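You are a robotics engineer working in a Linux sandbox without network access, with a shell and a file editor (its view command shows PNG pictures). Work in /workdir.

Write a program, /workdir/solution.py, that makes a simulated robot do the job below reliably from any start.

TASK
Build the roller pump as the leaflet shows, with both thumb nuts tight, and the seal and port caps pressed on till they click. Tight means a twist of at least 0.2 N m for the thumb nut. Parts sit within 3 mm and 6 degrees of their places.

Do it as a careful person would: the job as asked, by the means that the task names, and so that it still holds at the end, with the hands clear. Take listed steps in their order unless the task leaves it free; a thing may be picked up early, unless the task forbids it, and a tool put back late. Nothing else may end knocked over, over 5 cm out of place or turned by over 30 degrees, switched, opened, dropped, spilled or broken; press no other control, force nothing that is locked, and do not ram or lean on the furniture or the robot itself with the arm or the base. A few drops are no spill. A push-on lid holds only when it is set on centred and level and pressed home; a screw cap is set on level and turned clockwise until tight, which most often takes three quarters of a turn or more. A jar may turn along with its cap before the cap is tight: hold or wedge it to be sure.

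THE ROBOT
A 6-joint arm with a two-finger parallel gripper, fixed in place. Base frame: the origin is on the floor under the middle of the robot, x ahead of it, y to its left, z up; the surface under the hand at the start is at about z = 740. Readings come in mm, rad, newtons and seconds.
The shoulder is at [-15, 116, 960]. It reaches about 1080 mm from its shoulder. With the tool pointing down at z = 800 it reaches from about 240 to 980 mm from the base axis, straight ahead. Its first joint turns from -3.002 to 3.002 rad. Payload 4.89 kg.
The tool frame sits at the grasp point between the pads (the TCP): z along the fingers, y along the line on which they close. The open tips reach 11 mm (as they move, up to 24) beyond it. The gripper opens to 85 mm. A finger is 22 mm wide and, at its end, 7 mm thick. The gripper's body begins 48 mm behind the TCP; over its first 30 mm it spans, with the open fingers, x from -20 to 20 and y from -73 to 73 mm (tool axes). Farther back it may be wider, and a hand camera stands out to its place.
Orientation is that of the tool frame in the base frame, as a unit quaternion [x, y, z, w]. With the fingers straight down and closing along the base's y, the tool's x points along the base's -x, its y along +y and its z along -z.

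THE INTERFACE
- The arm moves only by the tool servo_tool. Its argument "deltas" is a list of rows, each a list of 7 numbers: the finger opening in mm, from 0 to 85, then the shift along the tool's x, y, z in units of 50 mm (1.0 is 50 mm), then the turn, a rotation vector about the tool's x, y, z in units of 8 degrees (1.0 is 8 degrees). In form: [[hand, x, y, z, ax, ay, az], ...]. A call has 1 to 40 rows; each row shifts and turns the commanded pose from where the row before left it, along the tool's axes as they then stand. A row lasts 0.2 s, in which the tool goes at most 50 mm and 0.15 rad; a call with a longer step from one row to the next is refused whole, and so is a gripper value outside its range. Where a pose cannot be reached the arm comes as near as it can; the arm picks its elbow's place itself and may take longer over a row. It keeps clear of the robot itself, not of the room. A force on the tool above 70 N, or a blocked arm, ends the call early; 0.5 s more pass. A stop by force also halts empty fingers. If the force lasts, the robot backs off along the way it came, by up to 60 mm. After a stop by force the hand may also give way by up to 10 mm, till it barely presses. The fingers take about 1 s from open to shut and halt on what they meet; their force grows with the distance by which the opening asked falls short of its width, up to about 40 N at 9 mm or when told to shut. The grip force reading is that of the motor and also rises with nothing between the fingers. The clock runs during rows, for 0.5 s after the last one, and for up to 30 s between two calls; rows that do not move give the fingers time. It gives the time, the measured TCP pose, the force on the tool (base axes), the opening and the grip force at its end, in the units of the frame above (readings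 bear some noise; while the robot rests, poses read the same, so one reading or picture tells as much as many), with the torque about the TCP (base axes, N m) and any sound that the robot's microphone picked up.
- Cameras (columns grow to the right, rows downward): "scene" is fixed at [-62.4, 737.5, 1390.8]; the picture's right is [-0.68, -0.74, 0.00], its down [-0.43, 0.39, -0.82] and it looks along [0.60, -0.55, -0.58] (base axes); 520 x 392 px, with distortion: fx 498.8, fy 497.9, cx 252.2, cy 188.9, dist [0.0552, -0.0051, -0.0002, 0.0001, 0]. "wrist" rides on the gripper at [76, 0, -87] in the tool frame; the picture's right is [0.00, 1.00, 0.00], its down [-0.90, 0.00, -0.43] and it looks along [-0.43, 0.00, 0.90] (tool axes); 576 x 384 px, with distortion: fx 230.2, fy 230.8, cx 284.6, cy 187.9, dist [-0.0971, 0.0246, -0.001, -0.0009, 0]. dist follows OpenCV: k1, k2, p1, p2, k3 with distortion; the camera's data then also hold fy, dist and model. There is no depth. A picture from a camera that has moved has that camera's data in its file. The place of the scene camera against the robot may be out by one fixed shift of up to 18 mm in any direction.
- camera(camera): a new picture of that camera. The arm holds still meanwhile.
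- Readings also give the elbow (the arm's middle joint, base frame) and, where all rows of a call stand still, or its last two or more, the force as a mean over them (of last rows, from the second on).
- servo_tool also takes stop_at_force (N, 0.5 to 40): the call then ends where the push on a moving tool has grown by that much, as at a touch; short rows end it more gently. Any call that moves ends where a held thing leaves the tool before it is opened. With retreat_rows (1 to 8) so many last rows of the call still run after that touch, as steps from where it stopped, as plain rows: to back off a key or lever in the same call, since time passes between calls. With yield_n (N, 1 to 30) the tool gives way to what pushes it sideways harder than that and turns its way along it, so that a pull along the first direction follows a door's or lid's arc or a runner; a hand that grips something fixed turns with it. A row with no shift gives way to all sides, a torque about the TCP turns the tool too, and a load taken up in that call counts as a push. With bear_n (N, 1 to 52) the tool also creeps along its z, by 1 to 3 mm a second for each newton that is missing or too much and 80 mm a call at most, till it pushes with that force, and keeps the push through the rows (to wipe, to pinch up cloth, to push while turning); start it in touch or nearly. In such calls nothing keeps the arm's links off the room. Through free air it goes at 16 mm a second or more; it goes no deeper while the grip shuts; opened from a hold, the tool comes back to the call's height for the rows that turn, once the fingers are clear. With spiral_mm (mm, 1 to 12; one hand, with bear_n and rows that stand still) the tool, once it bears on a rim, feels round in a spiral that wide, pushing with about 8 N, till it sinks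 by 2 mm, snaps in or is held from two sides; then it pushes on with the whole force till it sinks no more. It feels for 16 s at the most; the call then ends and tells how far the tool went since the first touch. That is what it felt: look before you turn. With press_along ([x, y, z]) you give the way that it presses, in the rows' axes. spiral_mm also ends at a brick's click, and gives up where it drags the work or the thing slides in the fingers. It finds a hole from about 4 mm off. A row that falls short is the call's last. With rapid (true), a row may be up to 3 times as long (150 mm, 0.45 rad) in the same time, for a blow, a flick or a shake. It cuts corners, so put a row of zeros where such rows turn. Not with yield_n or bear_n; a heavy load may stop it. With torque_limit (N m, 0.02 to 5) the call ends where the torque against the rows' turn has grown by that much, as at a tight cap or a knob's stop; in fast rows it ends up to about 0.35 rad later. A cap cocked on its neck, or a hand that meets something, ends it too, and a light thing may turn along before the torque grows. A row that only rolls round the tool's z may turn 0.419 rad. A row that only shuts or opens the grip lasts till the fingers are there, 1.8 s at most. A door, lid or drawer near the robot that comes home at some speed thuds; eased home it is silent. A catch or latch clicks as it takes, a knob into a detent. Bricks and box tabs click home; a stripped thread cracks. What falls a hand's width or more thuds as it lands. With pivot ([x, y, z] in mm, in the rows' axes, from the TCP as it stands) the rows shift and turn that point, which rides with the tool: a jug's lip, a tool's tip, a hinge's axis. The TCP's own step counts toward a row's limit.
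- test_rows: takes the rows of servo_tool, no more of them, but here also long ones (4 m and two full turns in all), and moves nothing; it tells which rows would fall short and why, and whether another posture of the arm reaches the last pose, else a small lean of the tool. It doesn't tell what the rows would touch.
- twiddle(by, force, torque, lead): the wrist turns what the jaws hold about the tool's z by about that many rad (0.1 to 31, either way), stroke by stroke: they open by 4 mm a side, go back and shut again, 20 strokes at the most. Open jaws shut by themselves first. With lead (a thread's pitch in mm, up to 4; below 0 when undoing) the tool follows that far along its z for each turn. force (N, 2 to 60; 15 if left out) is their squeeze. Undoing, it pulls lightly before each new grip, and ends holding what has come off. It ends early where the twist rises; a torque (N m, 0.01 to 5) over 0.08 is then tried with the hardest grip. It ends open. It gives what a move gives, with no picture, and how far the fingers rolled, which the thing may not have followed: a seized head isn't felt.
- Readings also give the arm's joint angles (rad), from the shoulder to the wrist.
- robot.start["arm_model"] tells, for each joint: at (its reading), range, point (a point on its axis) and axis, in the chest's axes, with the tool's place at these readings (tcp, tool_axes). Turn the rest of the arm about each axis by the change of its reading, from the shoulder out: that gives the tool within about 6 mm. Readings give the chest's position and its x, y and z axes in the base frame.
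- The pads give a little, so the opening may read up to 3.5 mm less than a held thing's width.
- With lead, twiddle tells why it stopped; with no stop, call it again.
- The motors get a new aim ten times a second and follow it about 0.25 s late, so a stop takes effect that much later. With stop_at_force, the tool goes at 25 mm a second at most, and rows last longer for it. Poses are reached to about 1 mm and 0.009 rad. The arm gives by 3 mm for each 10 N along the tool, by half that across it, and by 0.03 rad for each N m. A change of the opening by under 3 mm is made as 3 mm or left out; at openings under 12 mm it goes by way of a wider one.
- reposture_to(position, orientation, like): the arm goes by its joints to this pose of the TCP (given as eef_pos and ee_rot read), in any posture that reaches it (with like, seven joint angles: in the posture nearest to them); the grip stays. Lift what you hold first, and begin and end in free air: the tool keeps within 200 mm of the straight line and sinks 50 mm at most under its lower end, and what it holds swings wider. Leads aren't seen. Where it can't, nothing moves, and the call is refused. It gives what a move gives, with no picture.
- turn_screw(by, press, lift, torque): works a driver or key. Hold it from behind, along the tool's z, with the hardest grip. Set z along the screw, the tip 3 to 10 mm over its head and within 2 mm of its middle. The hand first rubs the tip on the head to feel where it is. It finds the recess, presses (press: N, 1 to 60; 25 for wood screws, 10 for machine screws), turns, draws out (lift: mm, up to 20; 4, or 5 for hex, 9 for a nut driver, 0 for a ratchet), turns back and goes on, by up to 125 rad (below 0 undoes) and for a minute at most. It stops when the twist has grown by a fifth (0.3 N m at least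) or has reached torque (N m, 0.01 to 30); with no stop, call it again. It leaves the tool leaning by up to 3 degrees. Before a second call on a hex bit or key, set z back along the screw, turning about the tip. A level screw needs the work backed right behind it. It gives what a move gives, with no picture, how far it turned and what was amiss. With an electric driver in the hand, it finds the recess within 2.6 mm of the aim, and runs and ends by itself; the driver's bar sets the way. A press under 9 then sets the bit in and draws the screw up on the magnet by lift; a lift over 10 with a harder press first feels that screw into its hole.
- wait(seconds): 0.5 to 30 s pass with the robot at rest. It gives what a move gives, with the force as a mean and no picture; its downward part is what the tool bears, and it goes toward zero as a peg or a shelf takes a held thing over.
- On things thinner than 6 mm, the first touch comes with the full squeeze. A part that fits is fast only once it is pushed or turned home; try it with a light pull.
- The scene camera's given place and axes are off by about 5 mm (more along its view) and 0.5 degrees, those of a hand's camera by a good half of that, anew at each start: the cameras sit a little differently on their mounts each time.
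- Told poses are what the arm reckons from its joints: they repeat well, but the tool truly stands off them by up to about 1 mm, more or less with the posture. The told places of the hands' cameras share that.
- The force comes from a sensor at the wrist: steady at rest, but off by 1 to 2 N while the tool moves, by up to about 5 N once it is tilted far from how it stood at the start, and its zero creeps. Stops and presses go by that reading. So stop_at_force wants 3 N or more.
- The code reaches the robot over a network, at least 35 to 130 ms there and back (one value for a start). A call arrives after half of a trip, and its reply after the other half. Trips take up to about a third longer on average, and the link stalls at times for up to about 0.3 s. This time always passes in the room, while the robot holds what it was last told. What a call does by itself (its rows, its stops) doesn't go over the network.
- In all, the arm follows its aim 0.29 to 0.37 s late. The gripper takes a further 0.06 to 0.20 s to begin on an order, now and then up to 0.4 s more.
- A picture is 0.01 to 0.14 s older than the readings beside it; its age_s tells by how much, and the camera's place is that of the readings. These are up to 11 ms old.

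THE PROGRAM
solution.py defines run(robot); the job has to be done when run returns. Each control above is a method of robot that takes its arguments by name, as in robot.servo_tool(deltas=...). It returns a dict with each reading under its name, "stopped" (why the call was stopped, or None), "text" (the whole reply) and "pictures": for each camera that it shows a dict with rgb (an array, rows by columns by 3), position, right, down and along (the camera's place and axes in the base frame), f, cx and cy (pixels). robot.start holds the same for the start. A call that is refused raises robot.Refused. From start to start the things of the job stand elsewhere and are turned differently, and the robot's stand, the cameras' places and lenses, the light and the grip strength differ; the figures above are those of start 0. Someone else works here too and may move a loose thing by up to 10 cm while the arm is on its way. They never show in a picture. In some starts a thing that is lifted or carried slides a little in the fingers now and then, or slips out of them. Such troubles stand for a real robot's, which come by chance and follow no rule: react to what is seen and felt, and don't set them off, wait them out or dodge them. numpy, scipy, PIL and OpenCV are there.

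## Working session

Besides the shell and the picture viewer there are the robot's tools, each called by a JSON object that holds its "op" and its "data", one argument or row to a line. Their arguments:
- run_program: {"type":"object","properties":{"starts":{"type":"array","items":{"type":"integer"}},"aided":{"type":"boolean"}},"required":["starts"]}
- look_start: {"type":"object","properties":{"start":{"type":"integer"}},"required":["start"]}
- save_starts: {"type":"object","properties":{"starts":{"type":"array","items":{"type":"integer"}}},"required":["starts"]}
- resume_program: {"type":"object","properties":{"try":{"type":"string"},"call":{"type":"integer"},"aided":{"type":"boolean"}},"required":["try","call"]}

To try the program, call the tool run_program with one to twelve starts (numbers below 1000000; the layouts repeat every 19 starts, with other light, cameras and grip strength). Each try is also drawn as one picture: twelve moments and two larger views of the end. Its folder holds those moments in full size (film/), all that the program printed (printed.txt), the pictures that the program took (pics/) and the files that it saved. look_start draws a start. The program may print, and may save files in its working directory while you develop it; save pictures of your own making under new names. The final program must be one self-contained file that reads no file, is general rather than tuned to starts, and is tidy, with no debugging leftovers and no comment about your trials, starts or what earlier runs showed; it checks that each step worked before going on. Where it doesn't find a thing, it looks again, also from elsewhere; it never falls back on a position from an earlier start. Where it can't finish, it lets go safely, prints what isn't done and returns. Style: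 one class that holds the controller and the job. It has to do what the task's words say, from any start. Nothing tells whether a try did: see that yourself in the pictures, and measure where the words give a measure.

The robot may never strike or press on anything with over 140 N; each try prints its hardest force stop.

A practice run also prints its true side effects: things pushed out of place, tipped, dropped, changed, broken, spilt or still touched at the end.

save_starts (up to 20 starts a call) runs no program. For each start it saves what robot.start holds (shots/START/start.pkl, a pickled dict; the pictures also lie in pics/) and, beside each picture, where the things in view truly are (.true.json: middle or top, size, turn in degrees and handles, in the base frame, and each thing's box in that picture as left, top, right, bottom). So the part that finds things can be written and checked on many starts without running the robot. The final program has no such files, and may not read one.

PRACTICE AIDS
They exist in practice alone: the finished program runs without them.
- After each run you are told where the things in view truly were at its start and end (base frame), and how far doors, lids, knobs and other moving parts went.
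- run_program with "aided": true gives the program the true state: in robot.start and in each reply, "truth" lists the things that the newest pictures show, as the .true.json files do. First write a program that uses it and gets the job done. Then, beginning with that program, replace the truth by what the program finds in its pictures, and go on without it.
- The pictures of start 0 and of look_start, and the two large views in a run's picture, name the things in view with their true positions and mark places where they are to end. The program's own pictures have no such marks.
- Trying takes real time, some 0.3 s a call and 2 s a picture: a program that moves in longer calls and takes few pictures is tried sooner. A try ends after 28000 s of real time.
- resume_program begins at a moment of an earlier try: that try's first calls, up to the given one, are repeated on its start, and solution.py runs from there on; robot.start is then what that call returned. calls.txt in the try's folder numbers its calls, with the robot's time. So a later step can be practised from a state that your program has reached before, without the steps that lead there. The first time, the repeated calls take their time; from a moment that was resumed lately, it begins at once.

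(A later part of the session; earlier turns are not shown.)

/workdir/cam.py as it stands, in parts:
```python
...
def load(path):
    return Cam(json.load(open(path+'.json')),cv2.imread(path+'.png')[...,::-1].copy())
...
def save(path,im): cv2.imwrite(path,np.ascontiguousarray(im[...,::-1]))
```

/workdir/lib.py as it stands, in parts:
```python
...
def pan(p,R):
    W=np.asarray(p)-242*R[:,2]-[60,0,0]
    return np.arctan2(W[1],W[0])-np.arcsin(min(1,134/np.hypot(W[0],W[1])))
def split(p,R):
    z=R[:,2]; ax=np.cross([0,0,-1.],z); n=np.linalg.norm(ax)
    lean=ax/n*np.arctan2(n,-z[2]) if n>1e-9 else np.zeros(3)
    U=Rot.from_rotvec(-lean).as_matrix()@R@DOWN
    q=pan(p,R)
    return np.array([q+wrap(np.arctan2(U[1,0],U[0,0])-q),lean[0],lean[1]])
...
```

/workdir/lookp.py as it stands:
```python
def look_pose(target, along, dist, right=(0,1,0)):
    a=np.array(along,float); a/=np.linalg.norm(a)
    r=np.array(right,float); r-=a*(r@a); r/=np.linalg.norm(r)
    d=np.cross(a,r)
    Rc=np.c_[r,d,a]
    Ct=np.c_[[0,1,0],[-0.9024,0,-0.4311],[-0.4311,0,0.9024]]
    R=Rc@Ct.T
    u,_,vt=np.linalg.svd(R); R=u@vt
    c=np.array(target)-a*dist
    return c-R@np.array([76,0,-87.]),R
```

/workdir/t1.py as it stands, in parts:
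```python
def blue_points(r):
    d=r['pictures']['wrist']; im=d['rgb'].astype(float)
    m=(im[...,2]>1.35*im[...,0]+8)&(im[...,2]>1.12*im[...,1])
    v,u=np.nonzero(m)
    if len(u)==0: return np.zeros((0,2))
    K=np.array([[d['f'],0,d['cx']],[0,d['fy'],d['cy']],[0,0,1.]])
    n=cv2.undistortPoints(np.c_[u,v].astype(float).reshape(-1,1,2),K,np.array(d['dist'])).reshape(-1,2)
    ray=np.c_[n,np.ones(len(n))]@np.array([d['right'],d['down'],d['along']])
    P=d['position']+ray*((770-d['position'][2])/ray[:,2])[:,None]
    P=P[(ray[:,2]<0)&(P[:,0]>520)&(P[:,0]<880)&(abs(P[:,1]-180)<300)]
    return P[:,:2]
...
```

{"op": "run_program", "data": {
  "starts": [0,1,2,3,4,5,6,7,8,9],
  "aided": true
}}

```text
start 0: the program crashed; ended at 1 s after 2 calls; force stops 0; side effects: none; picture: runs/006_start0/film.png
truly, at the start (base frame, mm): bronze bushing middle [574.0, 346.0, 747.0], turned -155.0 degrees; pump dowel middle [549.0, 618.0, 773.0], turned -94.0 degrees; pump dowel middle [538.0, 442.0, 773.0], turned -94.0 degrees; pump rotor middle [494.0, 323.0, 782.0], turned 94.0 degrees; pump roller middle [440.0, 491.0, 752.0], turned -131.0 degrees; pump roller middle [419.0, 260.0, 752.0], turned -16.0 degrees; pump roller middle [622.0, 442.0, 752.0], turned 127.0 degrees; pump roller middle [537.0, 249.0, 752.0], turned 115.0 degrees; brass wear plate middle [507.0, 37.0, 756.0], turned -87.0 degrees; cam ring middle [617.0, 16.0, 752.0], turned -99.0 degrees; pump cover middle [726.0, 13.0, 748.0], turned 47.0 degrees; thick washer middle [512.0, -55.0, 756.0], turned -87.0 degrees; thick washer middle [515.0, -105.0, 756.0], turned -87.0 degrees; thumb nut middle [431.0, -62.0, 747.0], turned 146.0 degrees; port cap middle [752.0,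 188.0, 749.0], turned 123.0 degrees; thumb nut middle [612.0, -103.0, 747.0], turned 100.0 degrees
truly, at the end (base frame, mm): bronze bushing middle [574.0, 346.0, 747.0], turned -155.0 degrees; pump dowel middle [549.0, 618.0, 773.0], turned -94.0 degrees; pump dowel middle [538.0, 442.0, 773.0], turned -94.0 degrees; pump rotor middle [494.0, 323.0, 782.0], turned 94.0 degrees; pump roller middle [440.0, 491.0, 752.0], turned -131.0 degrees; pump roller middle [419.0, 260.0, 752.0], turned -16.0 degrees; pump roller middle [622.0, 442.0, 752.0], turned 127.0 degrees; pump roller middle [537.0, 249.0, 752.0], turned 115.0 degrees; brass wear plate middle [507.0, 37.0, 756.0], turned -87.0 degrees; cam ring middle [617.0, 16.0, 752.0], turned -99.0 degrees; pump cover middle [726.0, 13.0, 748.0], turned 47.0 degrees; thick washer middle [512.0, -55.0, 756.0], turned -87.0 degrees; thick washer middle [515.0, -105.0, 756.0], turned -87.0 degrees; thumb nut middle [431.0, -62.0, 747.0], turned 146.0 degrees; port cap middle [752.0, 188.0, 749.0], turned 123.0 degrees; thumb nut middle [612.0, -103.0, 747.0], turned 100.0 degrees
Traceback (most recent call last):
  File "solution.py", line 73, in run
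    A.move([x,y,1040],down(0)); P.append(blue_points(snap('high')))
                                                     ~~~~^^^^^^^^
  File "solution.py", line 70, in snap
    r=A.pic(); log.append(dict(tag=tag,**{k:r[k] for k in ('eef_pos','ee_rot','opening','joint angles','truth')},cam=r['pictures']['wrist'])); return r
                                            ~^^^
KeyError: 'eef_pos'

start 1: the program crashed; ended at 2 s after 2 calls; force stops 0; side effects: none; picture: runs/006_start1/film.png
truly, at the start (base frame, mm): bronze bushing middle [596.0, 280.0, 747.0], turned 131.0 degrees; pump dowel middle [691.0, 515.0, 773.0], turned -94.0 degrees; pump dowel middle [678.0, 339.0, 773.0], turned -94.0 degrees; pump rotor middle [728.0, 219.0, 759.0], turned 78.0 degrees; pump roller middle [496.0, 478.0, 752.0], turned -127.0 degrees; pump roller middle [475.0, 180.0, 752.0], turned -62.0 degrees; pump roller middle [437.0, 262.0, 752.0], turned 115.0 degrees; pump roller middle [603.0, 605.0, 752.0], turned 66.0 degrees; pump roller middle [747.0, 173.0, 752.0], turned -111.0 degrees; brass wear plate middle [490.0, -96.0, 756.0], turned -99.0 degrees; cam ring middle [477.0, 59.0, 752.0], turned -147.0 degrees; pump cover middle [736.0, -167.0, 748.0], turned 72.0 degrees; thick washer middle [475.0, -187.0, 756.0], turned -99.0 degrees; thick washer middle [467.0, -236.0, 756.0], turned -99.0 degrees; thumb nut middle [513.0, -370.0, 747.0], turned 176.0 degrees; port cap middle [524.0, 167.0, 749.0], turned -85.0 degrees
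truly, at the end (base frame, mm): bronze bushing middle [596.0, 280.0, 747.0], turned 131.0 degrees; pump dowel middle [691.0, 515.0, 773.0], turned -94.0 degrees; pump dowel middle [678.0, 339.0, 773.0], turned -94.0 degrees; pump rotor middle [728.0, 219.0, 759.0], turned 78.0 degrees; pump roller middle [496.0, 478.0, 752.0], turned -127.0 degrees; pump roller middle [475.0, 180.0, 752.0], turned -62.0 degrees; pump roller middle [437.0, 262.0, 752.0], turned 115.0 degrees; pump roller middle [603.0, 605.0, 752.0], turned 66.0 degrees; pump roller middle [747.0, 173.0, 752.0], turned -111.0 degrees; brass wear plate middle [490.0, -96.0, 756.0], turned -99.0 degrees; cam ring middle [477.0, 59.0, 752.0], turned -147.0 degrees; pump cover middle [736.0, -167.0, 748.0], turned 72.0 degrees; thick washer middle [475.0, -187.0, 756.0], turned -99.0 degrees; thick washer middle [467.0, -236.0, 756.0], turned -99.0 degrees; thumb nut middle [513.0, -370.0, 747.0], turned 176.0 degrees; port cap middle [524.0, 167.0, 749.0], turned -85.0 degrees
Traceback (most recent call last):
  File "solution.py", line 73, in run
    A.move([x,y,1040],down(0)); P.append(blue_points(snap('high')))
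                                                     ~~~~^^^^^^^^
  File "solution.py", line 70, in snap
    r=A.pic(); log.append(dict(tag=tag,**{k:r[k] for k in ('eef_pos','ee_rot','opening','joint angles','truth')},cam=r['pictures']['wrist'])); return r
                                            ~^^^
KeyError: 'eef_pos'

start 2: the program crashed; ended at 2 s after 2 calls; force stops 0; side effects: none; picture: runs/006_start2/film.png
truly, at the start (base frame, mm): bronze bushing middle [633.0, 609.0, 747.0], turned 28.0 degrees; pump dowel middle [611.0, 546.0, 773.0], turned -94.0 degrees; pump dowel middle [598.0, 371.0, 773.0], turned -94.0 degrees; pump rotor middle [811.0, 269.0, 782.0], turned 145.0 degrees; pump roller middle [675.0, 622.0, 752.0], turned -91.0 degrees; pump roller middle [777.0, 134.0, 746.0], turned 80.0 degrees; pump roller middle [642.0, 193.0, 752.0], turned -101.0 degrees; pump roller middle [501.0, 151.0, 752.0], turned 57.0 degrees; pump roller middle [571.0, 319.0, 752.0], turned -156.0 degrees; brass wear plate middle [552.0, -10.0, 756.0], turned -93.0 degrees; cam ring middle [691.0, 0.0, 752.0], turned 162.0 degrees; pump cover middle [778.0, -245.0, 748.0], turned -9.0 degrees; thick washer middle [548.0, -102.0, 756.0], turned -93.0 degrees; thick washer middle [545.0, -152.0, 756.0], turned -93.0 degrees; thumb nut middle [642.0, 254.0, 747.0], turned -134.0 degrees; port cap middle [830.0, -58.0, 749.0], turned -27.0 degrees
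truly, at the end (base frame, mm): bronze bushing middle [633.0, 609.0, 747.0], turned 28.0 degrees; pump dowel middle [611.0, 546.0, 773.0], turned -94.0 degrees; pump dowel middle [598.0, 371.0, 773.0], turned -94.0 degrees; pump rotor middle [811.0, 269.0, 782.0], turned 145.0 degrees; pump roller middle [675.0, 622.0, 752.0], turned -91.0 degrees; pump roller middle [777.0, 134.0, 746.0], turned 80.0 degrees; pump roller middle [642.0, 193.0, 752.0], turned -101.0 degrees; pump roller middle [501.0, 151.0, 752.0], turned 57.0 degrees; pump roller middle [571.0, 319.0, 752.0], turned -156.0 degrees; brass wear plate middle [552.0, -10.0, 756.0], turned -93.0 degrees; cam ring middle [691.0, 0.0, 752.0], turned 162.0 degrees; pump cover middle [778.0, -245.0, 748.0], turned -9.0 degrees; thick washer middle [548.0, -102.0, 756.0], turned -93.0 degrees; thumb nut middle [642.0, 254.0, 747.0], turned -134.0 degrees; port cap middle [830.0, -58.0, 749.0], turned -27.0 degrees; thumb nut middle [561.0, 175.0, 747.0], turned 166.0 degrees
Traceback (most recent call last):
  File "solution.py", line 73, in run
    A.move([x,y,1040],down(0)); P.append(blue_points(snap('high')))
                                                     ~~~~^^^^^^^^
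  File "solution.py", line 70, in snap
    r=A.pic(); log.append(dict(tag=tag,**{k:r[k] for k in ('eef_pos','ee_rot','opening','joint angles','truth')},cam=r['pictures']['wrist'])); return r
                                            ~^^^
KeyError: 'eef_pos'

start 3: the program crashed; ended at 2 s after 2 calls; force stops 0; side effects: none; picture: runs/006_start3/film.png
truly, at the start (base frame, mm): bronze bushing middle [817.0, 581.0, 747.0], turned 119.0 degrees; pump dowel middle [691.0, 541.0, 773.0], turned -91.0 degrees; pump dowel middle [688.0, 365.0, 773.0], turned -91.0 degrees; pump rotor middle [557.0, 609.0, 782.0], turned -4.0 degrees; pump roller middle [581.0, 437.0, 752.0], turned -130.0 degrees; pump roller middle [851.0, 441.0, 752.0], turned -46.0 degrees; pump roller middle [544.0, 326.0, 752.0], turned 111.0 degrees; pump roller middle [795.0, 350.0, 746.0], turned 102.0 degrees; brass wear plate middle [623.0, -20.0, 756.0], turned -84.0 degrees; cam ring middle [752.0, -82.0, 752.0], turned 114.0 degrees; pump cover middle [607.0, -291.0, 748.0], turned -130.0 degrees; thick washer middle [633.0, -112.0, 756.0], turned -84.0 degrees; thick washer middle [638.0, -161.0, 756.0], turned -84.0 degrees; thumb nut middle [662.0, 226.0, 747.0], turned -142.0 degrees; port cap middle [882.0, -145.0, 749.0], turned 38.0 degrees; thumb nut middle [602.0, 198.0, 747.0], turned -166.0 degrees
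truly, at the end (base frame, mm): bronze bushing middle [817.0, 581.0, 747.0], turned 119.0 degrees; pump dowel middle [691.0, 541.0, 773.0], turned -91.0 degrees; pump dowel middle [688.0, 365.0, 773.0], turned -91.0 degrees; pump rotor middle [557.0, 609.0, 782.0], turned -4.0 degrees; pump roller middle [581.0, 437.0, 752.0], turned -130.0 degrees; pump roller middle [851.0, 441.0, 752.0], turned -46.0 degrees; pump roller middle [544.0, 326.0, 752.0], turned 111.0 degrees; pump roller middle [795.0, 350.0, 746.0], turned 102.0 degrees; brass wear plate middle [623.0, -20.0, 756.0], turned -84.0 degrees; cam ring middle [752.0, -82.0, 752.0], turned 114.0 degrees; pump cover middle [607.0, -291.0, 748.0], turned -130.0 degrees; thick washer middle [633.0, -112.0, 756.0], turned -84.0 degrees; thick washer middle [638.0, -161.0, 756.0], turned -84.0 degrees; thumb nut middle [662.0, 226.0, 747.0], turned -142.0 degrees; port cap middle [882.0, -145.0, 749.0], turned 38.0 degrees; thumb nut middle [602.0, 198.0, 747.0], turned -166.0 degrees
Traceback (most recent call last):
  File "solution.py", line 73, in run
    A.move([x,y,1040],down(0)); P.append(blue_points(snap('high')))
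                                                     ~~~~^^^^^^^^
  File "solution.py", line 70, in snap
    r=A.pic(); log.append(dict(tag=tag,**{k:r[k] for k in ('eef_pos','ee_rot','opening','joint angles','truth')},cam=r['pictures']['wrist'])); return r
                                            ~^^^
KeyError: 'eef_pos'

start 4: the program crashed; ended at 2 s after 2 calls; force stops 0; side effects: none; picture: runs/006_start4/film.png
truly, at the start (base frame, mm): bronze bushing middle [487.0, 559.0, 747.0], turned -176.0 degrees; pump dowel middle [629.0, 515.0, 773.0], turned -96.0 degrees; pump dowel middle [610.0, 340.0, 773.0], turned -96.0 degrees; pump rotor middle [779.0, 209.0, 782.0], turned -96.0 degrees; pump roller middle [505.0, 317.0, 752.0], turned -85.0 degrees; pump roller middle [742.0, 370.0, 752.0], turned 123.0 degrees; pump roller middle [615.0, 242.0, 760.0], turned -72.0 degrees; pump roller middle [482.0, 503.0, 752.0], turned 125.0 degrees; pump roller middle [605.0, 166.0, 752.0], turned -109.0 degrees; brass wear plate middle [527.0, -59.0, 756.0], turned -96.0 degrees; cam ring middle [497.0, 225.0, 752.0], turned 25.0 degrees; pump cover middle [506.0, 92.0, 748.0], turned -148.0 degrees; thick washer middle [518.0, -151.0, 756.0], turned -96.0 degrees; thick washer middle [513.0, -201.0, 756.0], turned -96.0 degrees; thumb nut middle [566.0, -278.0, 747.0], turned -178.0 degrees; port cap middle [716.0, -190.0, 749.0], turned -34.0 degrees
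truly, at the end (base frame, mm): bronze bushing middle [487.0, 559.0, 747.0], turned -176.0 degrees; pump dowel middle [629.0, 515.0, 773.0], turned -96.0 degrees; pump dowel middle [610.0, 340.0, 773.0], turned -96.0 degrees; pump rotor middle [779.0, 209.0, 782.0], turned -96.0 degrees; pump roller middle [505.0, 317.0, 752.0], turned -85.0 degrees; pump roller middle [742.0, 370.0, 752.0], turned 123.0 degrees; pump roller middle [615.0, 242.0, 760.0], turned -72.0 degrees; pump roller middle [482.0, 503.0, 752.0], turned 125.0 degrees; pump roller middle [605.0, 166.0, 752.0], turned -109.0 degrees; brass wear plate middle [527.0, -59.0, 756.0], turned -96.0 degrees; cam ring middle [497.0, 225.0, 752.0], turned 25.0 degrees; pump cover middle [506.0, 92.0, 748.0], turned -148.0 degrees; thick washer middle [518.0, -151.0, 756.0], turned -96.0 degrees; thick washer middle [513.0, -201.0, 756.0], turned -96.0 degrees; thumb nut middle [566.0, -278.0, 747.0], turned -178.0 degrees; port cap middle [716.0, -190.0, 749.0], turned -34.0 degrees
Traceback (most recent call last):
  File "solution.py", line 73, in run
    A.move([x,y,1040],down(0)); P.append(blue_points(snap('high')))
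                                                     ~~~~^^^^^^^^
  File "solution.py", line 70, in snap
    r=A.pic(); log.append(dict(tag=tag,**{k:r[k] for k in ('eef_pos','ee_rot','opening','joint angles','truth')},cam=r['pictures']['wrist'])); return r
                                            ~^^^
KeyError: 'eef_pos'

start 5: the program crashed; ended at 3 s after 2 calls; force stops 0; side effects: none; picture: runs/006_start5/film.png
truly, at the start (base frame, mm): bronze bushing middle [483.0, 423.0, 747.0], turned -139.0 degrees; pump dowel middle [669.0, 582.0, 773.0], turned -95.0 degrees; pump dowel middle [653.0, 407.0, 773.0], turned -95.0 degrees; pump rotor middle [506.0, 496.0, 782.0], turned 83.0 degrees; pump roller middle [652.0, 237.0, 752.0], turned 56.0 degrees; pump roller middle [728.0, 314.0, 760.0], turned 142.0 degrees; pump roller middle [834.0, 276.0, 752.0], turned 154.0 degrees; pump roller middle [625.0, 177.0, 752.0], turned -77.0 degrees; pump roller middle [789.0, 165.0, 752.0], turned 173.0 degrees; brass wear plate middle [531.0, -18.0, 756.0], turned -94.0 degrees; cam ring middle [642.0, 8.0, 752.0], turned 101.0 degrees; pump cover middle [784.0, -92.0, 748.0], turned -49.0 degrees; thick washer middle [525.0, -110.0, 756.0], turned -94.0 degrees; thick washer middle [521.0, -160.0, 756.0], turned -94.0 degrees; thumb nut middle [592.0, 122.0, 747.0], turned -92.0 degrees; port cap middle [577.0, 239.0, 749.0], turned 69.0 degrees
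truly, at the end (base frame, mm): bronze bushing middle [483.0, 423.0, 747.0], turned -139.0 degrees; pump dowel middle [669.0, 582.0, 773.0], turned -95.0 degrees; pump dowel middle [653.0, 407.0, 773.0], turned -95.0 degrees; pump rotor middle [506.0, 496.0, 782.0], turned 83.0 degrees; pump roller middle [652.0, 237.0, 752.0], turned 56.0 degrees; pump roller middle [728.0, 314.0, 760.0], turned 142.0 degrees; pump roller middle [834.0, 276.0, 752.0], turned 154.0 degrees; pump roller middle [625.0, 177.0, 752.0], turned -77.0 degrees; pump roller middle [789.0, 165.0, 752.0], turned 173.0 degrees; brass wear plate middle [531.0, -18.0, 756.0], turned -94.0 degrees; cam ring middle [642.0, 8.0, 752.0], turned 101.0 degrees; pump cover middle [784.0, -92.0, 748.0], turned -49.0 degrees; thick washer middle [525.0, -110.0, 756.0], turned -94.0 degrees; thick washer middle [521.0, -160.0, 756.0], turned -94.0 degrees; thumb nut middle [592.0, 122.0, 747.0], turned -92.0 degrees; port cap middle [577.0, 239.0, 749.0], turned 69.0 degrees
Traceback (most recent call last):
  File "solution.py", line 73, in run
    A.move([x,y,1040],down(0)); P.append(blue_points(snap('high')))
                                                     ~~~~^^^^^^^^
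  File "solution.py", line 70, in snap
    r=A.pic(); log.append(dict(tag=tag,**{k:r[k] for k in ('eef_pos','ee_rot','opening','joint angles','truth')},cam=r['pictures']['wrist'])); return r
                                            ~^^^
KeyError: 'eef_pos'

start 6: the program crashed; ended at 3 s after 2 calls; force stops 0; side effects: none; picture: runs/006_start6/film.png
truly, at the start (base frame, mm): bronze bushing middle [488.0, 185.0, 759.0], turned -171.0 degrees; pump dowel middle [670.0, 563.0, 773.0], turned -71.0 degrees; pump dowel middle [727.0, 397.0, 773.0], turned -71.0 degrees; pump rotor middle [468.0, 392.0, 782.0], turned -44.0 degrees; pump roller middle [544.0, 300.0, 752.0], turned -92.0 degrees; pump roller middle [669.0, 317.0, 760.0], turned 103.0 degrees; pump roller middle [512.0, 633.0, 752.0], turned 107.0 degrees; pump roller middle [627.0, 647.0, 752.0], turned -76.0 degrees; pump roller middle [493.0, 86.0, 752.0], turned 15.0 degrees; brass wear plate middle [484.0, -39.0, 756.0], turned -88.0 degrees; cam ring middle [622.0, -2.0, 752.0], turned -115.0 degrees; pump cover middle [525.0, 189.0, 748.0], turned 37.0 degrees; thick washer middle [487.0, -131.0, 756.0], turned -88.0 degrees; thick washer middle [489.0, -181.0, 756.0], turned -88.0 degrees; thumb nut middle [429.0, 173.0, 747.0], turned 108.0 degrees; port cap middle [642.0, -164.0, 749.0], turned 33.0 degrees
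truly, at the end (base frame, mm): bronze bushing middle [488.0, 185.0, 759.0], turned -171.0 degrees; pump dowel middle [670.0, 563.0, 773.0], turned -71.0 degrees; pump dowel middle [727.0, 397.0, 773.0], turned -71.0 degrees; pump rotor middle [468.0, 392.0, 782.0], turned -44.0 degrees; pump roller middle [544.0, 300.0, 752.0], turned -92.0 degrees; pump roller middle [669.0, 317.0, 760.0], turned 103.0 degrees; pump roller middle [512.0, 633.0, 752.0], turned 107.0 degrees; pump roller middle [627.0, 647.0, 752.0], turned -76.0 degrees; pump roller middle [493.0, 86.0, 752.0], turned 15.0 degrees; brass wear plate middle [484.0, -39.0, 756.0], turned -88.0 degrees; cam ring middle [622.0, -2.0, 752.0], turned -115.0 degrees; pump cover middle [525.0, 189.0, 748.0], turned 37.0 degrees; thick washer middle [487.0, -131.0, 756.0], turned -88.0 degrees; thick washer middle [489.0, -181.0, 756.0], turned -88.0 degrees; thumb nut middle [429.0, 173.0, 747.0], turned 108.0 degrees; port cap middle [642.0, -164.0, 749.0], turned 33.0 degrees
Traceback (most recent call last):
  File "solution.py", line 73, in run
    A.move([x,y,1040],down(0)); P.append(blue_points(snap('high')))
                                                     ~~~~^^^^^^^^
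  File "solution.py", line 70, in snap
    r=A.pic(); log.append(dict(tag=tag,**{k:r[k] for k in ('eef_pos','ee_rot','opening','joint angles','truth')},cam=r['pictures']['wrist'])); return r
                                            ~^^^
KeyError: 'eef_pos'

start 7: the program crashed; ended at 2 s after 2 calls; force stops 0; side effects: none; picture: runs/006_start7/film.png
truly, at the start (base frame, mm): bronze bushing middle [779.0, 352.0, 747.0], turned -3.0 degrees; pump dowel middle [554.0, 464.0, 773.0], turned -72.0 degrees; pump dowel middle [609.0, 297.0, 773.0], turned -72.0 degrees; pump rotor middle [867.0, 435.0, 782.0], turned -83.0 degrees; pump roller middle [610.0, 190.0, 752.0], turned -92.0 degrees; pump roller middle [497.0, 227.0, 752.0], turned 49.0 degrees; pump roller middle [803.0, 390.0, 752.0], turned 134.0 degrees; pump roller middle [489.0, 125.0, 752.0], turned -150.0 degrees; pump roller middle [644.0, 136.0, 752.0], turned 52.0 degrees; brass wear plate middle [520.0, -27.0, 756.0], turned -85.0 degrees; cam ring middle [695.0, -117.0, 752.0], turned 114.0 degrees; pump cover middle [569.0, -339.0, 748.0], turned -99.0 degrees; thick washer middle [528.0, -119.0, 756.0], turned -85.0 degrees; thick washer middle [533.0, -169.0, 756.0], turned -85.0 degrees; thumb nut middle [518.0, -228.0, 747.0], turned -174.0 degrees; port cap middle [616.0, 37.0, 749.0], turned 9.0 degrees
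truly, at the end (base frame, mm): bronze bushing middle [779.0, 352.0, 747.0], turned -3.0 degrees; pump dowel middle [554.0, 464.0, 773.0], turned -72.0 degrees; pump dowel middle [609.0, 297.0, 773.0], turned -72.0 degrees; pump rotor middle [867.0, 435.0, 782.0], turned -83.0 degrees; pump roller middle [610.0, 190.0, 752.0], turned -92.0 degrees; pump roller middle [497.0, 227.0, 752.0], turned 49.0 degrees; pump roller middle [803.0, 390.0, 752.0], turned 134.0 degrees; pump roller middle [489.0, 125.0, 752.0], turned -150.0 degrees; pump roller middle [644.0, 136.0, 752.0], turned 52.0 degrees; brass wear plate middle [520.0, -27.0, 756.0], turned -85.0 degrees; cam ring middle [695.0, -117.0, 752.0], turned 114.0 degrees; pump cover middle [569.0, -339.0, 748.0], turned -99.0 degrees; thick washer middle [528.0, -119.0, 756.0], turned -85.0 degrees; thick washer middle [533.0, -169.0, 756.0], turned -85.0 degrees; thumb nut middle [518.0, -228.0, 747.0], turned -174.0 degrees; port cap middle [616.0, 37.0, 749.0], turned 9.0 degrees
Traceback (most recent call last):
  File "solution.py", line 73, in run
    A.move([x,y,1040],down(0)); P.append(blue_points(snap('high')))
                                                     ~~~~^^^^^^^^
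  File "solution.py", line 70, in snap
    r=A.pic(); log.append(dict(tag=tag,**{k:r[k] for k in ('eef_pos','ee_rot','opening','joint angles','truth')},cam=r['pictures']['wrist'])); return r
                                            ~^^^
KeyError: 'eef_pos'

start 8: the program crashed; ended at 4 s after 2 calls; force stops 0; side effects: none; picture: runs/006_start8/film.png
truly, at the start (base frame, mm): bronze bushing middle [623.0, 249.0, 747.0], turned 30.0 degrees; pump dowel middle [650.0, 513.0, 773.0], turned -90.0 degrees; pump dowel middle [650.0, 337.0, 773.0], turned -90.0 degrees; pump rotor middle [793.0, 395.0, 782.0], turned 88.0 degrees; pump roller middle [660.0, 292.0, 752.0], turned 100.0 degrees; pump roller middle [638.0, 157.0, 752.0], turned -111.0 degrees; pump roller middle [625.0, 560.0, 752.0], turned -150.0 degrees; pump roller middle [772.0, 250.0, 752.0], turned 15.0 degrees; pump roller middle [561.0, 582.0, 752.0], turned -167.0 degrees; brass wear plate middle [538.0, -100.0, 756.0], turned -97.0 degrees; cam ring middle [641.0, -87.0, 752.0], turned -104.0 degrees; pump cover middle [660.0, -285.0, 748.0], turned 127.0 degrees; thick washer middle [526.0, -191.0, 756.0], turned -97.0 degrees; thick washer middle [520.0, -241.0, 756.0], turned -97.0 degrees; thumb nut middle [567.0, 168.0, 747.0], turned 106.0 degrees; port cap middle [585.0, 120.0, 749.0], turned 17.0 degrees
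truly, at the end (base frame, mm): bronze bushing middle [623.0, 249.0, 747.0], turned 30.0 degrees; pump dowel middle [650.0, 513.0, 773.0], turned -90.0 degrees; pump dowel middle [650.0, 337.0, 773.0], turned -90.0 degrees; pump rotor middle [793.0, 395.0, 782.0], turned 88.0 degrees; pump roller middle [660.0, 292.0, 752.0], turned 100.0 degrees; pump roller middle [638.0, 157.0, 752.0], turned -111.0 degrees; pump roller middle [625.0, 560.0, 752.0], turned -150.0 degrees; pump roller middle [772.0, 250.0, 752.0], turned 15.0 degrees; pump roller middle [561.0, 582.0, 752.0], turned -167.0 degrees; brass wear plate middle [538.0, -100.0, 756.0], turned -97.0 degrees; cam ring middle [641.0, -87.0, 752.0], turned -104.0 degrees; pump cover middle [660.0, -285.0, 748.0], turned 127.0 degrees; thick washer middle [526.0, -191.0, 756.0], turned -97.0 degrees; thick washer middle [520.0, -241.0, 756.0], turned -97.0 degrees; thumb nut middle [567.0, 168.0, 747.0], turned 106.0 degrees; port cap middle [585.0, 120.0, 749.0], turned 17.0 degrees
Traceback (most recent call last):
  File "solution.py", line 73, in run
    A.move([x,y,1040],down(0)); P.append(blue_points(snap('high')))
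                                                     ~~~~^^^^^^^^
  File "solution.py", line 70, in snap
    r=A.pic(); log.append(dict(tag=tag,**{k:r[k] for k in ('eef_pos','ee_rot','opening','joint angles','truth')},cam=r['pictures']['wrist'])); return r
                                            ~^^^
KeyError: 'eef_pos'

start 9: the program crashed; ended at 2 s after 2 calls; force stops 0; side effects: none; picture: runs/006_start9/film.png
truly, at the start (base frame, mm): bronze bushing middle [731.0, 403.0, 747.0], turned -29.0 degrees; pump dowel middle [591.0, 555.0, 773.0], turned -90.0 degrees; pump dowel middle [590.0, 379.0, 773.0], turned -90.0 degrees; pump rotor middle [804.0, 487.0, 782.0], turned -47.0 degrees; pump roller middle [491.0, 342.0, 752.0], turned -65.0 degrees; pump roller middle [555.0, 325.0, 752.0], turned -45.0 degrees; pump roller middle [749.0, 362.0, 752.0], turned 63.0 degrees; pump roller middle [610.0, 350.0, 752.0], turned 8.0 degrees; pump roller middle [480.0, 598.0, 752.0], turned -137.0 degrees; brass wear plate middle [500.0, -25.0, 756.0], turned -90.0 degrees; cam ring middle [555.0, 216.0, 752.0], turned -65.0 degrees; pump cover middle [535.0, -272.0, 748.0], turned -150.0 degrees; thick washer middle [500.0, -117.0, 756.0], turned -90.0 degrees; thick washer middle [500.0, -167.0, 756.0], turned -90.0 degrees; thumb nut middle [741.0, -110.0, 747.0], turned -180.0 degrees; port cap middle [661.0, 33.0, 749.0], turned 44.0 degrees
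truly, at the end (base frame, mm): bronze bushing middle [731.0, 403.0, 747.0], turned -29.0 degrees; pump dowel middle [591.0, 555.0, 773.0], turned -90.0 degrees; pump dowel middle [590.0, 379.0, 773.0], turned -90.0 degrees; pump rotor middle [804.0, 487.0, 782.0], turned -47.0 degrees; pump roller middle [491.0, 342.0, 752.0], turned -65.0 degrees; pump roller middle [555.0, 325.0, 752.0], turned -45.0 degrees; pump roller middle [749.0, 362.0, 752.0], turned 63.0 degrees; pump roller middle [610.0, 350.0, 752.0], turned 8.0 degrees; pump roller middle [480.0, 598.0, 752.0], turned -137.0 degrees; brass wear plate middle [500.0, -25.0, 756.0], turned -90.0 degrees; cam ring middle [555.0, 216.0, 752.0], turned -65.0 degrees; pump cover middle [535.0, -272.0, 748.0], turned -150.0 degrees; thick washer middle [500.0, -117.0, 756.0], turned -90.0 degrees; thick washer middle [500.0, -167.0, 756.0], turned -90.0 degrees; thumb nut middle [741.0, -110.0, 747.0], turned -180.0 degrees; port cap middle [661.0, 33.0, 749.0], turned 44.0 degrees
Traceback (most recent call last):
  File "solution.py", line 73, in run
    A.move([x,y,1040],down(0)); P.append(blue_points(snap('high')))
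                                                     ~~~~^^^^^^^^
  File "solution.py", line 70, in snap
    r=A.pic(); log.append(dict(tag=tag,**{k:r[k] for k in ('eef_pos','ee_rot','opening','joint angles','truth')},cam=r['pictures']['wrist'])); return r
                                            ~^^^
KeyError: 'eef_pos'
```

```bash
cd /workdir
python3 - <<'E'
s=open('/workdir/t1.py').read()
s=s.replace("**{k:r[k] for k in ('eef_pos','ee_rot','opening','joint angles','truth')}","truth=r.get('truth'),**{k:A.last[k] for k in ('eef_pos','ee_rot','opening','joint angles')}")
open('/workdir/t1.py','w').write(s)
E
cat lib.py lookp.py t1.py > solution.py
```

```text
(no output)
```

{"op": "run_program", "data": {
  "starts": [0],
  "aided": true
}}

```text
start 0: the program ran to its end; ended at 74 s after 69 calls; force stops 0; side effects: none; picture: runs/007_start0/film.png
truly, at the start (base frame, mm): bronze bushing middle [574.0, 346.0, 747.0], turned -155.0 degrees; pump dowel middle [549.0, 618.0, 773.0], turned -94.0 degrees; pump dowel middle [538.0, 442.0, 773.0], turned -94.0 degrees; pump rotor middle [494.0, 323.0, 782.0], turned 94.0 degrees; pump roller middle [440.0, 491.0, 752.0], turned -131.0 degrees; pump roller middle [419.0, 260.0, 752.0], turned -16.0 degrees; pump roller middle [622.0, 442.0, 752.0], turned 127.0 degrees; pump roller middle [537.0, 249.0, 752.0], turned 115.0 degrees; brass wear plate middle [507.0, 37.0, 756.0], turned -87.0 degrees; cam ring middle [617.0, 16.0, 752.0], turned -99.0 degrees; pump cover middle [726.0, 13.0, 748.0], turned 47.0 degrees; thick washer middle [512.0, -55.0, 756.0], turned -87.0 degrees; thick washer middle [515.0, -105.0, 756.0], turned -87.0 degrees; thumb nut middle [431.0, -62.0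, 747.0], turned 146.0 degrees; port cap middle [752.0, 188.0, 749.0], turned 123.0 degrees; thumb nut middle [612.0, -103.0, 747.0], turned 100.0 degrees
truly, at the end (base frame, mm): bronze bushing middle [574.0, 346.0, 747.0], turned -155.0 degrees; pump dowel middle [549.0, 618.0, 773.0], turned -94.0 degrees; pump dowel middle [538.0, 442.0, 773.0], turned -94.0 degrees; pump rotor middle [494.0, 323.0, 782.0], turned 94.0 degrees; pump roller middle [440.0, 491.0, 752.0], turned -131.0 degrees; pump roller middle [419.0, 260.0, 752.0], turned -16.0 degrees; pump roller middle [700.0, 292.0, 760.0], turned 7.0 degrees; pump roller middle [622.0, 442.0, 752.0], turned 127.0 degrees; pump roller middle [537.0, 249.0, 752.0], turned 115.0 degrees; brass wear plate middle [507.0, 37.0, 756.0], turned -87.0 degrees; cam ring middle [617.0, 16.0, 752.0], turned -99.0 degrees; pump cover middle [726.0, 13.0, 748.0], turned 47.0 degrees; thick washer middle [512.0, -55.0, 756.0], turned -87.0 degrees; thick washer middle [515.0, -105.0, 756.0], turned -87.0 degrees; thumb nut middle [431.0, -62.0, 747.0], turned 146.0 degrees; port cap middle [752.0, 188.0, 749.0], turned 123.0 degrees
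body [655.6  241.13]
```

```bash
cd /workdir; ls runs/007_start0
```

```text
calls.txt
film
film.png
log.pkl
pics
printed.txt
solution.py
```

```bash
cd /workdir; cat > fit.py <<'E'
import numpy as np, cv2, json, glob, pickle
from types import SimpleNamespace as NS
from scipy.spatial.transform import Rotation as Rot
np.set_printoptions(precision=2,suppress=True,linewidth=200)
def rz(a):
    c,s=np.cos(a),np.sin(a); return np.array([[c,-s,0],[s,c,0],[0,0,1.]])
def make_view(d):
    u,_,vt=np.linalg.svd(np.array([d['right'],d['down'],d['along']],float))
    img=np.asarray(d['rgb'],np.float32)
    return NS(c0=np.array(d['position'],float),M0=u@vt,c=np.array(d['position'],float),M=u@vt,f=np.array([d['f'],d['fy']]),o=np.array([d['cx'],d['cy']]),dist=np.array(d['dist'],float),
              rgb=np.asarray(d['rgb']),img=cv2.GaussianBlur(img,(0,0),0.6))
def loadv(path):
    d=json.load(open(path[:-4]+'.json')); d['rgb']=cv2.imread(path)[...,::-1].copy(); return make_view(d)
def mount(v,e):
    v.c=v.c0+e[:3]@v.M0; v.M=Rot.from_rotvec(e[3:6]/200).as_matrix()@v.M0
def project(v,P):
    q=(P-v.c)@v.M.T; z=np.maximum(q[...,2],1e-3); x=q[...,0]/z; y=q[...,1]/z; r2=np.minimum(x*x+y*y,4); k1,k2,p1,p2,k3=v.dist
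    g=1+r2*(k1+r2*(k2+r2*k3))
    return np.stack([x*g+2*p1*x*y+p2*(r2+2*x*x),y*g+p1*(r2+2*y*y)+2*p2*x*y],-1)*v.f+v.o
def sample(img,uv):
    uv=uv.astype(np.float32)
    return cv2.remap(img,uv[...,0],uv[...,1],cv2.INTER_LINEAR,borderMode=cv2.BORDER_REPLICATE)
def circle(x,y,z,r,n=None):
    n=n or int(np.clip(r*4,20,48)); a=np.arange(n)*2*np.pi/n
    return np.c_[x+r*np.cos(a),y+r*np.sin(a),np.full(n,z)],np.c_[-np.sin(a),np.cos(a),np.zeros(n)]
def line(a,b,n):
    a,b=np.array(a,float),np.array(b,float); t=(np.arange(n)+.5)[:,None]/n
    return a+(b-a)*t,np.tile((b-a)/np.linalg.norm(b-a),(n,1))
def rect(l,w,z):
    c=[(l/2,w/2,z),(-l/2,w/2,z),(-l/2,-w/2,z),(l/2,-w/2,z)]
    return [line(c[i],c[(i+1)%4],int((l,w)[i%2]/4)) for i in range(4)]
def join(parts): return np.vstack([p[0] for p in parts]),np.vstack([p[1] for p in parts])
def edges(v,P,T,reach):
    uv=project(v,P); t=project(v,P+0.1*T)-uv; t/=np.linalg.norm(t,axis=1,keepdims=True)+1e-9; n=np.c_[t[:,1],-t[:,0]]
    s=np.arange(-reach-1,reach+1.01,0.25)
    base=uv[:,None]+s[None,:,None]*n[:,None]
    prof=sum(sample(v.img,base+k*t[:,None]) for k in (-0.7,0,0.7))/3
    g=np.linalg.norm(prof[:,4:]-prof[:,:-4],axis=2); s=s[2:-2]
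    peak=np.zeros_like(g); peak[:,1:-1]=g[:,1:-1]*((g[:,1:-1]>=g[:,2:])&(g[:,1:-1]>=g[:,:-2]))
    i=np.clip((peak*np.exp(-0.5*(s/reach)**2)).argmax(1),2,len(s)-3); k=np.arange(len(P))
    a,b,c=g[k,i-2],g[k,i],g[k,i+2]
    d=s[i]+0.5*np.clip(0.5*(a-c)/np.minimum(a-2*b+c,-1e-6),-1,1)
    ok=(uv[:,0]>4)&(uv[:,0]<571)&(uv[:,1]>4)&(uv[:,1]<379)&((uv[:,1]<205)|(getattr(v,'open',False)&(abs(uv[:,0]-285)<70)&(uv[:,1]<325)))
    w=np.clip(peak[k,i]/15,0,1)*ok
    return uv+d[:,None]*n,n,w
def fit(views,model,x,reaches=(6,4,2.5,1.5,1.5),prior=None,setup=None):
    x=np.array(x,float); x0=x.copy(); prior=np.zeros(len(x)) if prior is None else np.array(prior,float)
    for reach in reaches:
        if setup: setup(x)
        P,T=model(x); E=[edges(v,P,T,reach) for v in views]
        def res(x):
            if setup: setup(x)
            P,_=model(x); return np.concatenate([((project(v,P)-e[0])*e[1]).sum(1) for v,e in zip(views,E)])
        w0=np.concatenate([e[2] for e in E]); r=res(x)
        J=np.array([(res(x+0.01*d)-r)/0.01 for d in np.eye(len(x))]).T; dx=np.zeros(len(x))
        for _ in range(6):
            w=w0/(1+((r+J@dx)/(0.25*reach))**2)
            dx=-np.linalg.solve(J.T@(w[:,None]*J)+np.diag(prior+1e-6),J.T@(w*r)+prior*(x-x0))
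        x=x+dx
    r=res(x); good=(w0>0.5)&(abs(r)<1)
    return x,NS(rms=np.sqrt((r[good]**2).mean()),n=good.sum(),tot=(w0>0).sum(),sd=0.3*np.sqrt(np.diag(np.linalg.inv(J.T@(w[:,None]*J)+np.diag(prior+1e-6)))))
def place(m,x,y,z,yaw): R=rz(yaw); return m[0]@R.T+[x,y,z],m[1]@R.T
def draw(v,P,k=4,pad=15):
    uv=project(v,P); lo=np.clip(uv.min(0)-pad,0,[570,378]).astype(int); hi=np.clip(uv.max(0)+pad,lo+4,[576,384]).astype(int)
    im=cv2.resize(v.rgb[lo[1]:hi[1],lo[0]:hi[0]],None,fx=k,fy=k,interpolation=cv2.INTER_CUBIC)
    for p in (uv-lo+.5)*k-.5: cv2.circle(im,(int(p[0]*16),int(p[1]*16)),16,(255,0,255),-1,cv2.LINE_AA,4)
    return im
def sheet(ims,path,W=1500):
    x=y=h=0; out=np.zeros((4000,W,3),np.uint8)
    for im in ims:
        im=im[:,:W]
        if x+im.shape[1]>W: x=0;y+=h+3;h=0
        out[y:y+im.shape[0],x:x+im.shape[1]]=im; x+=im.shape[1]+3; h=max(h,im.shape[0])
    cv2.imwrite(path,out[:y+h,:,::-1])
E
cat > m1.py <<'E'
from fit import *
L=pickle.load(open('runs/007_start0/log.pkl','rb'))
V=[make_view(l['cam']) for l in L if l['tag']=='cal']
V5=[loadv(f'runs/005_start0/pics/{n}_wrist.png') for n in '090 096 099 101 103 106 108 111 113 115 118 120 122 125 127'.split()]
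for v in V5: v.open=True
def body(x,d=(200,63,10.3,33,19,4.3)):
    return place(join(rect(d[0],d[1],0)+[circle(0,0,0,d[2]),circle(d[3],-d[4],0,d[5]),circle(-d[3],-d[4],0,d[5])]),x[0],x[1],x[2],x[3]/100)
def run(V,x,free=False,intr=False):
    def setup(x):
        for v in V:
            mount(v,x[4:10])
            if intr: v.f=np.array([230.2,230.8])+x[16]; v.o=np.array([284.6,187.9])+x[17:19]; v.dist[0]=-0.0971+x[19]/100
    return fit(V,(lambda x:body(x,x[10:16])) if free else body,x,setup=setup,reaches=(8,6,4,2.5,1.5,1.5,1.5))
x,q=fit(V,body,[660,240,778,-157],reaches=(10,8,6,4)); print(x,q)
x,q=run(V,[*x,0,0,0,0,0,0]); print(x,q)
d=[200,63,10.3,33,19,4.3]
for W in (V,V5,V+V5):
    y,q=run(W,[*x,*d],True); print(y,q.rms,q.n,q.tot,'\n',q.sd)
y,q=run(V+V5,[*y,0,0,0,0],True,True); print(y,q.rms,q.n,q.tot,'\n',q.sd)
for v in V+V5:
    z,q=fit([v],lambda x:body([x[0],x[1],y[2],x[2]],y[10:16]),y[[0,1,3]],reaches=(2.5,1.5,1.5)); print(z-y[[0,1,3]],round(q.rms,2),end=' | ')
E
python3 m1.py
```

```text
[ 658.65  248.8   777.33 -156.5 ] namespace(rms=np.float64(0.47590803156856104), n=np.int64(719), tot=np.int64(1273), sd=array([0.02, 0.02, 0.04, 0.03]))
[ 660.44  250.27  777.84 -156.87    1.61    2.29    2.76   -0.84   -0.24   -0.41] namespace(rms=np.float64(0.4056015353936648), n=np.int64(1206), tot=np.int64(1276), sd=array([0.02, 0.03, 0.1 , 0.1 , 0.13, 0.14, 0.11, 0.11, 0.13, 0.16]))
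[ 660.47  250.45  777.61 -156.75    1.9     1.99   -0.63   -0.12   -0.06   -0.11  204.81   63.94   10.6    33.2    19.11    4.45] 0.282383358247262 1280 1294 
 [0.02 0.02 0.07 0.08 0.12 0.13 0.15 0.1  0.12 0.14 0.14 0.04 0.02 0.04 0.03 0.02]
[ 660.51  250.15  777.97 -156.97    1.73    1.73    0.35    0.06    0.05   -0.44  203.66   63.49   10.63   33.07   19.08    4.46] 0.29409582304283843 2947 3012 
 [0.01 0.01 0.04 0.03 0.06 0.07 0.05 0.06 0.05 0.05 0.06 0.02 0.01 0.02 0.02 0.01]
[ 660.48  250.21  777.92 -156.93    1.8     1.97    0.27   -0.15    0.06   -0.4   203.8    63.56   10.6    33.08   19.07    4.46] 0.3057152832895314 4216 4294 
 [0.01 0.01 0.03 0.02 0.05 0.06 0.05 0.05 0.04 0.05 0.05 0.02 0.01 0.02 0.02 0.01]Traceback (most recent call last):
  File "/workdir/m1.py", line 19, in <module>
    y,q=run(V+V5,[*y,0,0,0,0],True,True); print(y,q.rms,q.n,q.tot,'\n',q.sd)
        ~~~^^^^^^^^^^^^^^^^^^^^^^^^^^^^^
  File "/workdir/m1.py", line 13, in run
    return fit(V,(lambda x:body(x,x[10:16])) if free else body,x,setup=setup,reaches=(8,6,4,2.5,1.5,1.5,1.5))
  File "/workdir/fit.py", line 55, in fit
    J=np.array([(res(x+0.01*d)-r)/0.01 for d in np.eye(len(x))]).T; dx=np.zeros(len(x))
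                 ~~~^^^^^^^^^^
  File "/workdir/fit.py", line 53, in res
    P,_=model(x); return np.concatenate([((project(v,P)-e[0])*e[1]).sum(1) for v,e in zip(views,E)])
                                           ~~~~~~~~~~~~^~~~~
ValueError: operands could not be broadcast together with shapes (214,2) (212,2) 
```

```bash
cd /workdir; sed -i 's/int((l,w)\[i%2\]\/4))/(36,16)[i%2])/; s/n=n or int(np.clip(r\*4,20,48))/n=n or 32/' fit.py; cat >> m1.py <<'E'
print()
for v in V+V5: v.f=np.array([230.2,230.8]); v.o=np.array([284.6,187.9]); v.dist[0]=-0.0971
y,q=run(V+V5,y[:16],True); print(y); np.save('cal0.npy',y)
B=y[:4]
def part(name,f,x,W=V+V5,**k):
    x,q=fit(W,lambda x:place(f(x),B[0],B[1],B[2],B[3]/100),x,**k); print(name,x,round(q.rms,2),q.n,q.tot); return x
for sx in (1,-1):
    part('stud',lambda x:circle(*x),[44*sx,0,57,3.5],reaches=(8,6,4,2.5,1.5,1.5))
    part('port',lambda x:circle(*x),[84*sx,0,22,6],reaches=(8,6,4,2.5,1.5,1.5))
part('base',lambda x:join(rect(*x)),[244,94,-30])
sheet([draw(v,body(y,y[10:16])[0],3) for v in (V[2],V[6],V5[9])],'v/a.png')
E
python3 m1.py | tail -9
```

```text
[ 660.49  250.22  777.98 -156.98    1.81    1.59    1.45   -0.36    0.72   -0.36  203.78   63.56   10.6    33.07   19.07    4.46   -1.18   -0.76   -0.63   -0.1 ] 0.2902006303716698 4018 4093 
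 [0.01 0.01 0.04 0.03 0.05 0.08 0.2  0.19 0.1  0.05 0.05 0.02 0.01 0.01 0.01 0.01 0.2  0.13 0.25 0.06]
[-0.14 -0.08  0.18] 0.25 | [-0.1   0.26 -0.17] 0.24 | [ 0.03 -0.03  0.05] 0.22 | [ 0.3   0.21 -0.11] 0.21 | [ 0.09  0.17 -0.  ] 0.25 | [ 0.06 -0.1   0.38] 0.3 | [-0.33  0.07 -0.08] 0.26 | [ 0.03 -0.11 -0.1 ] 0.28 | [ 0.05 -0.04 -0.13] 0.26 | [ 0.13 -0.15 -0.17] 0.22 | [-0.25  0.01 -0.01] 0.23 | [-0.03  0.09  0.08] 0.38 | [ 0.07 -0.04 -0.08] 0.19 | [ 0.    0.13 -0.  ] 0.24 | [-0.03  0.14  0.05] 0.29 | [ 0.12 -0.17  0.05] 0.28 | [-0.09 -0.11  0.04] 0.34 | [-0.04 -0.05 -0.05] 0.22 | [-0.05  0.11  0.  ] 0.25 | [-0.04 -0.   -0.09] 0.32 | [ 0.1   0.05 -0.05] 0.21 | [ 0.02 -0.02 -0.01] 0.24 | 
[ 660.48  250.21  777.94 -156.95    1.88    1.89    0.28   -0.09    0.13   -0.37  203.74   63.55   10.6    33.07   19.08    4.46]
stud [44.26 -0.21 57.99  3.06] 0.43 544 629
port [84.01 -0.01 22.33  5.81] 0.33 568 610
stud [-43.94  -0.14  58.48   3.09] 0.38 538 569
port [-83.89  -0.02  22.66   5.87] 0.3 545 569
base [250.29  96.01 -30.79] 0.43 1700 1945
```

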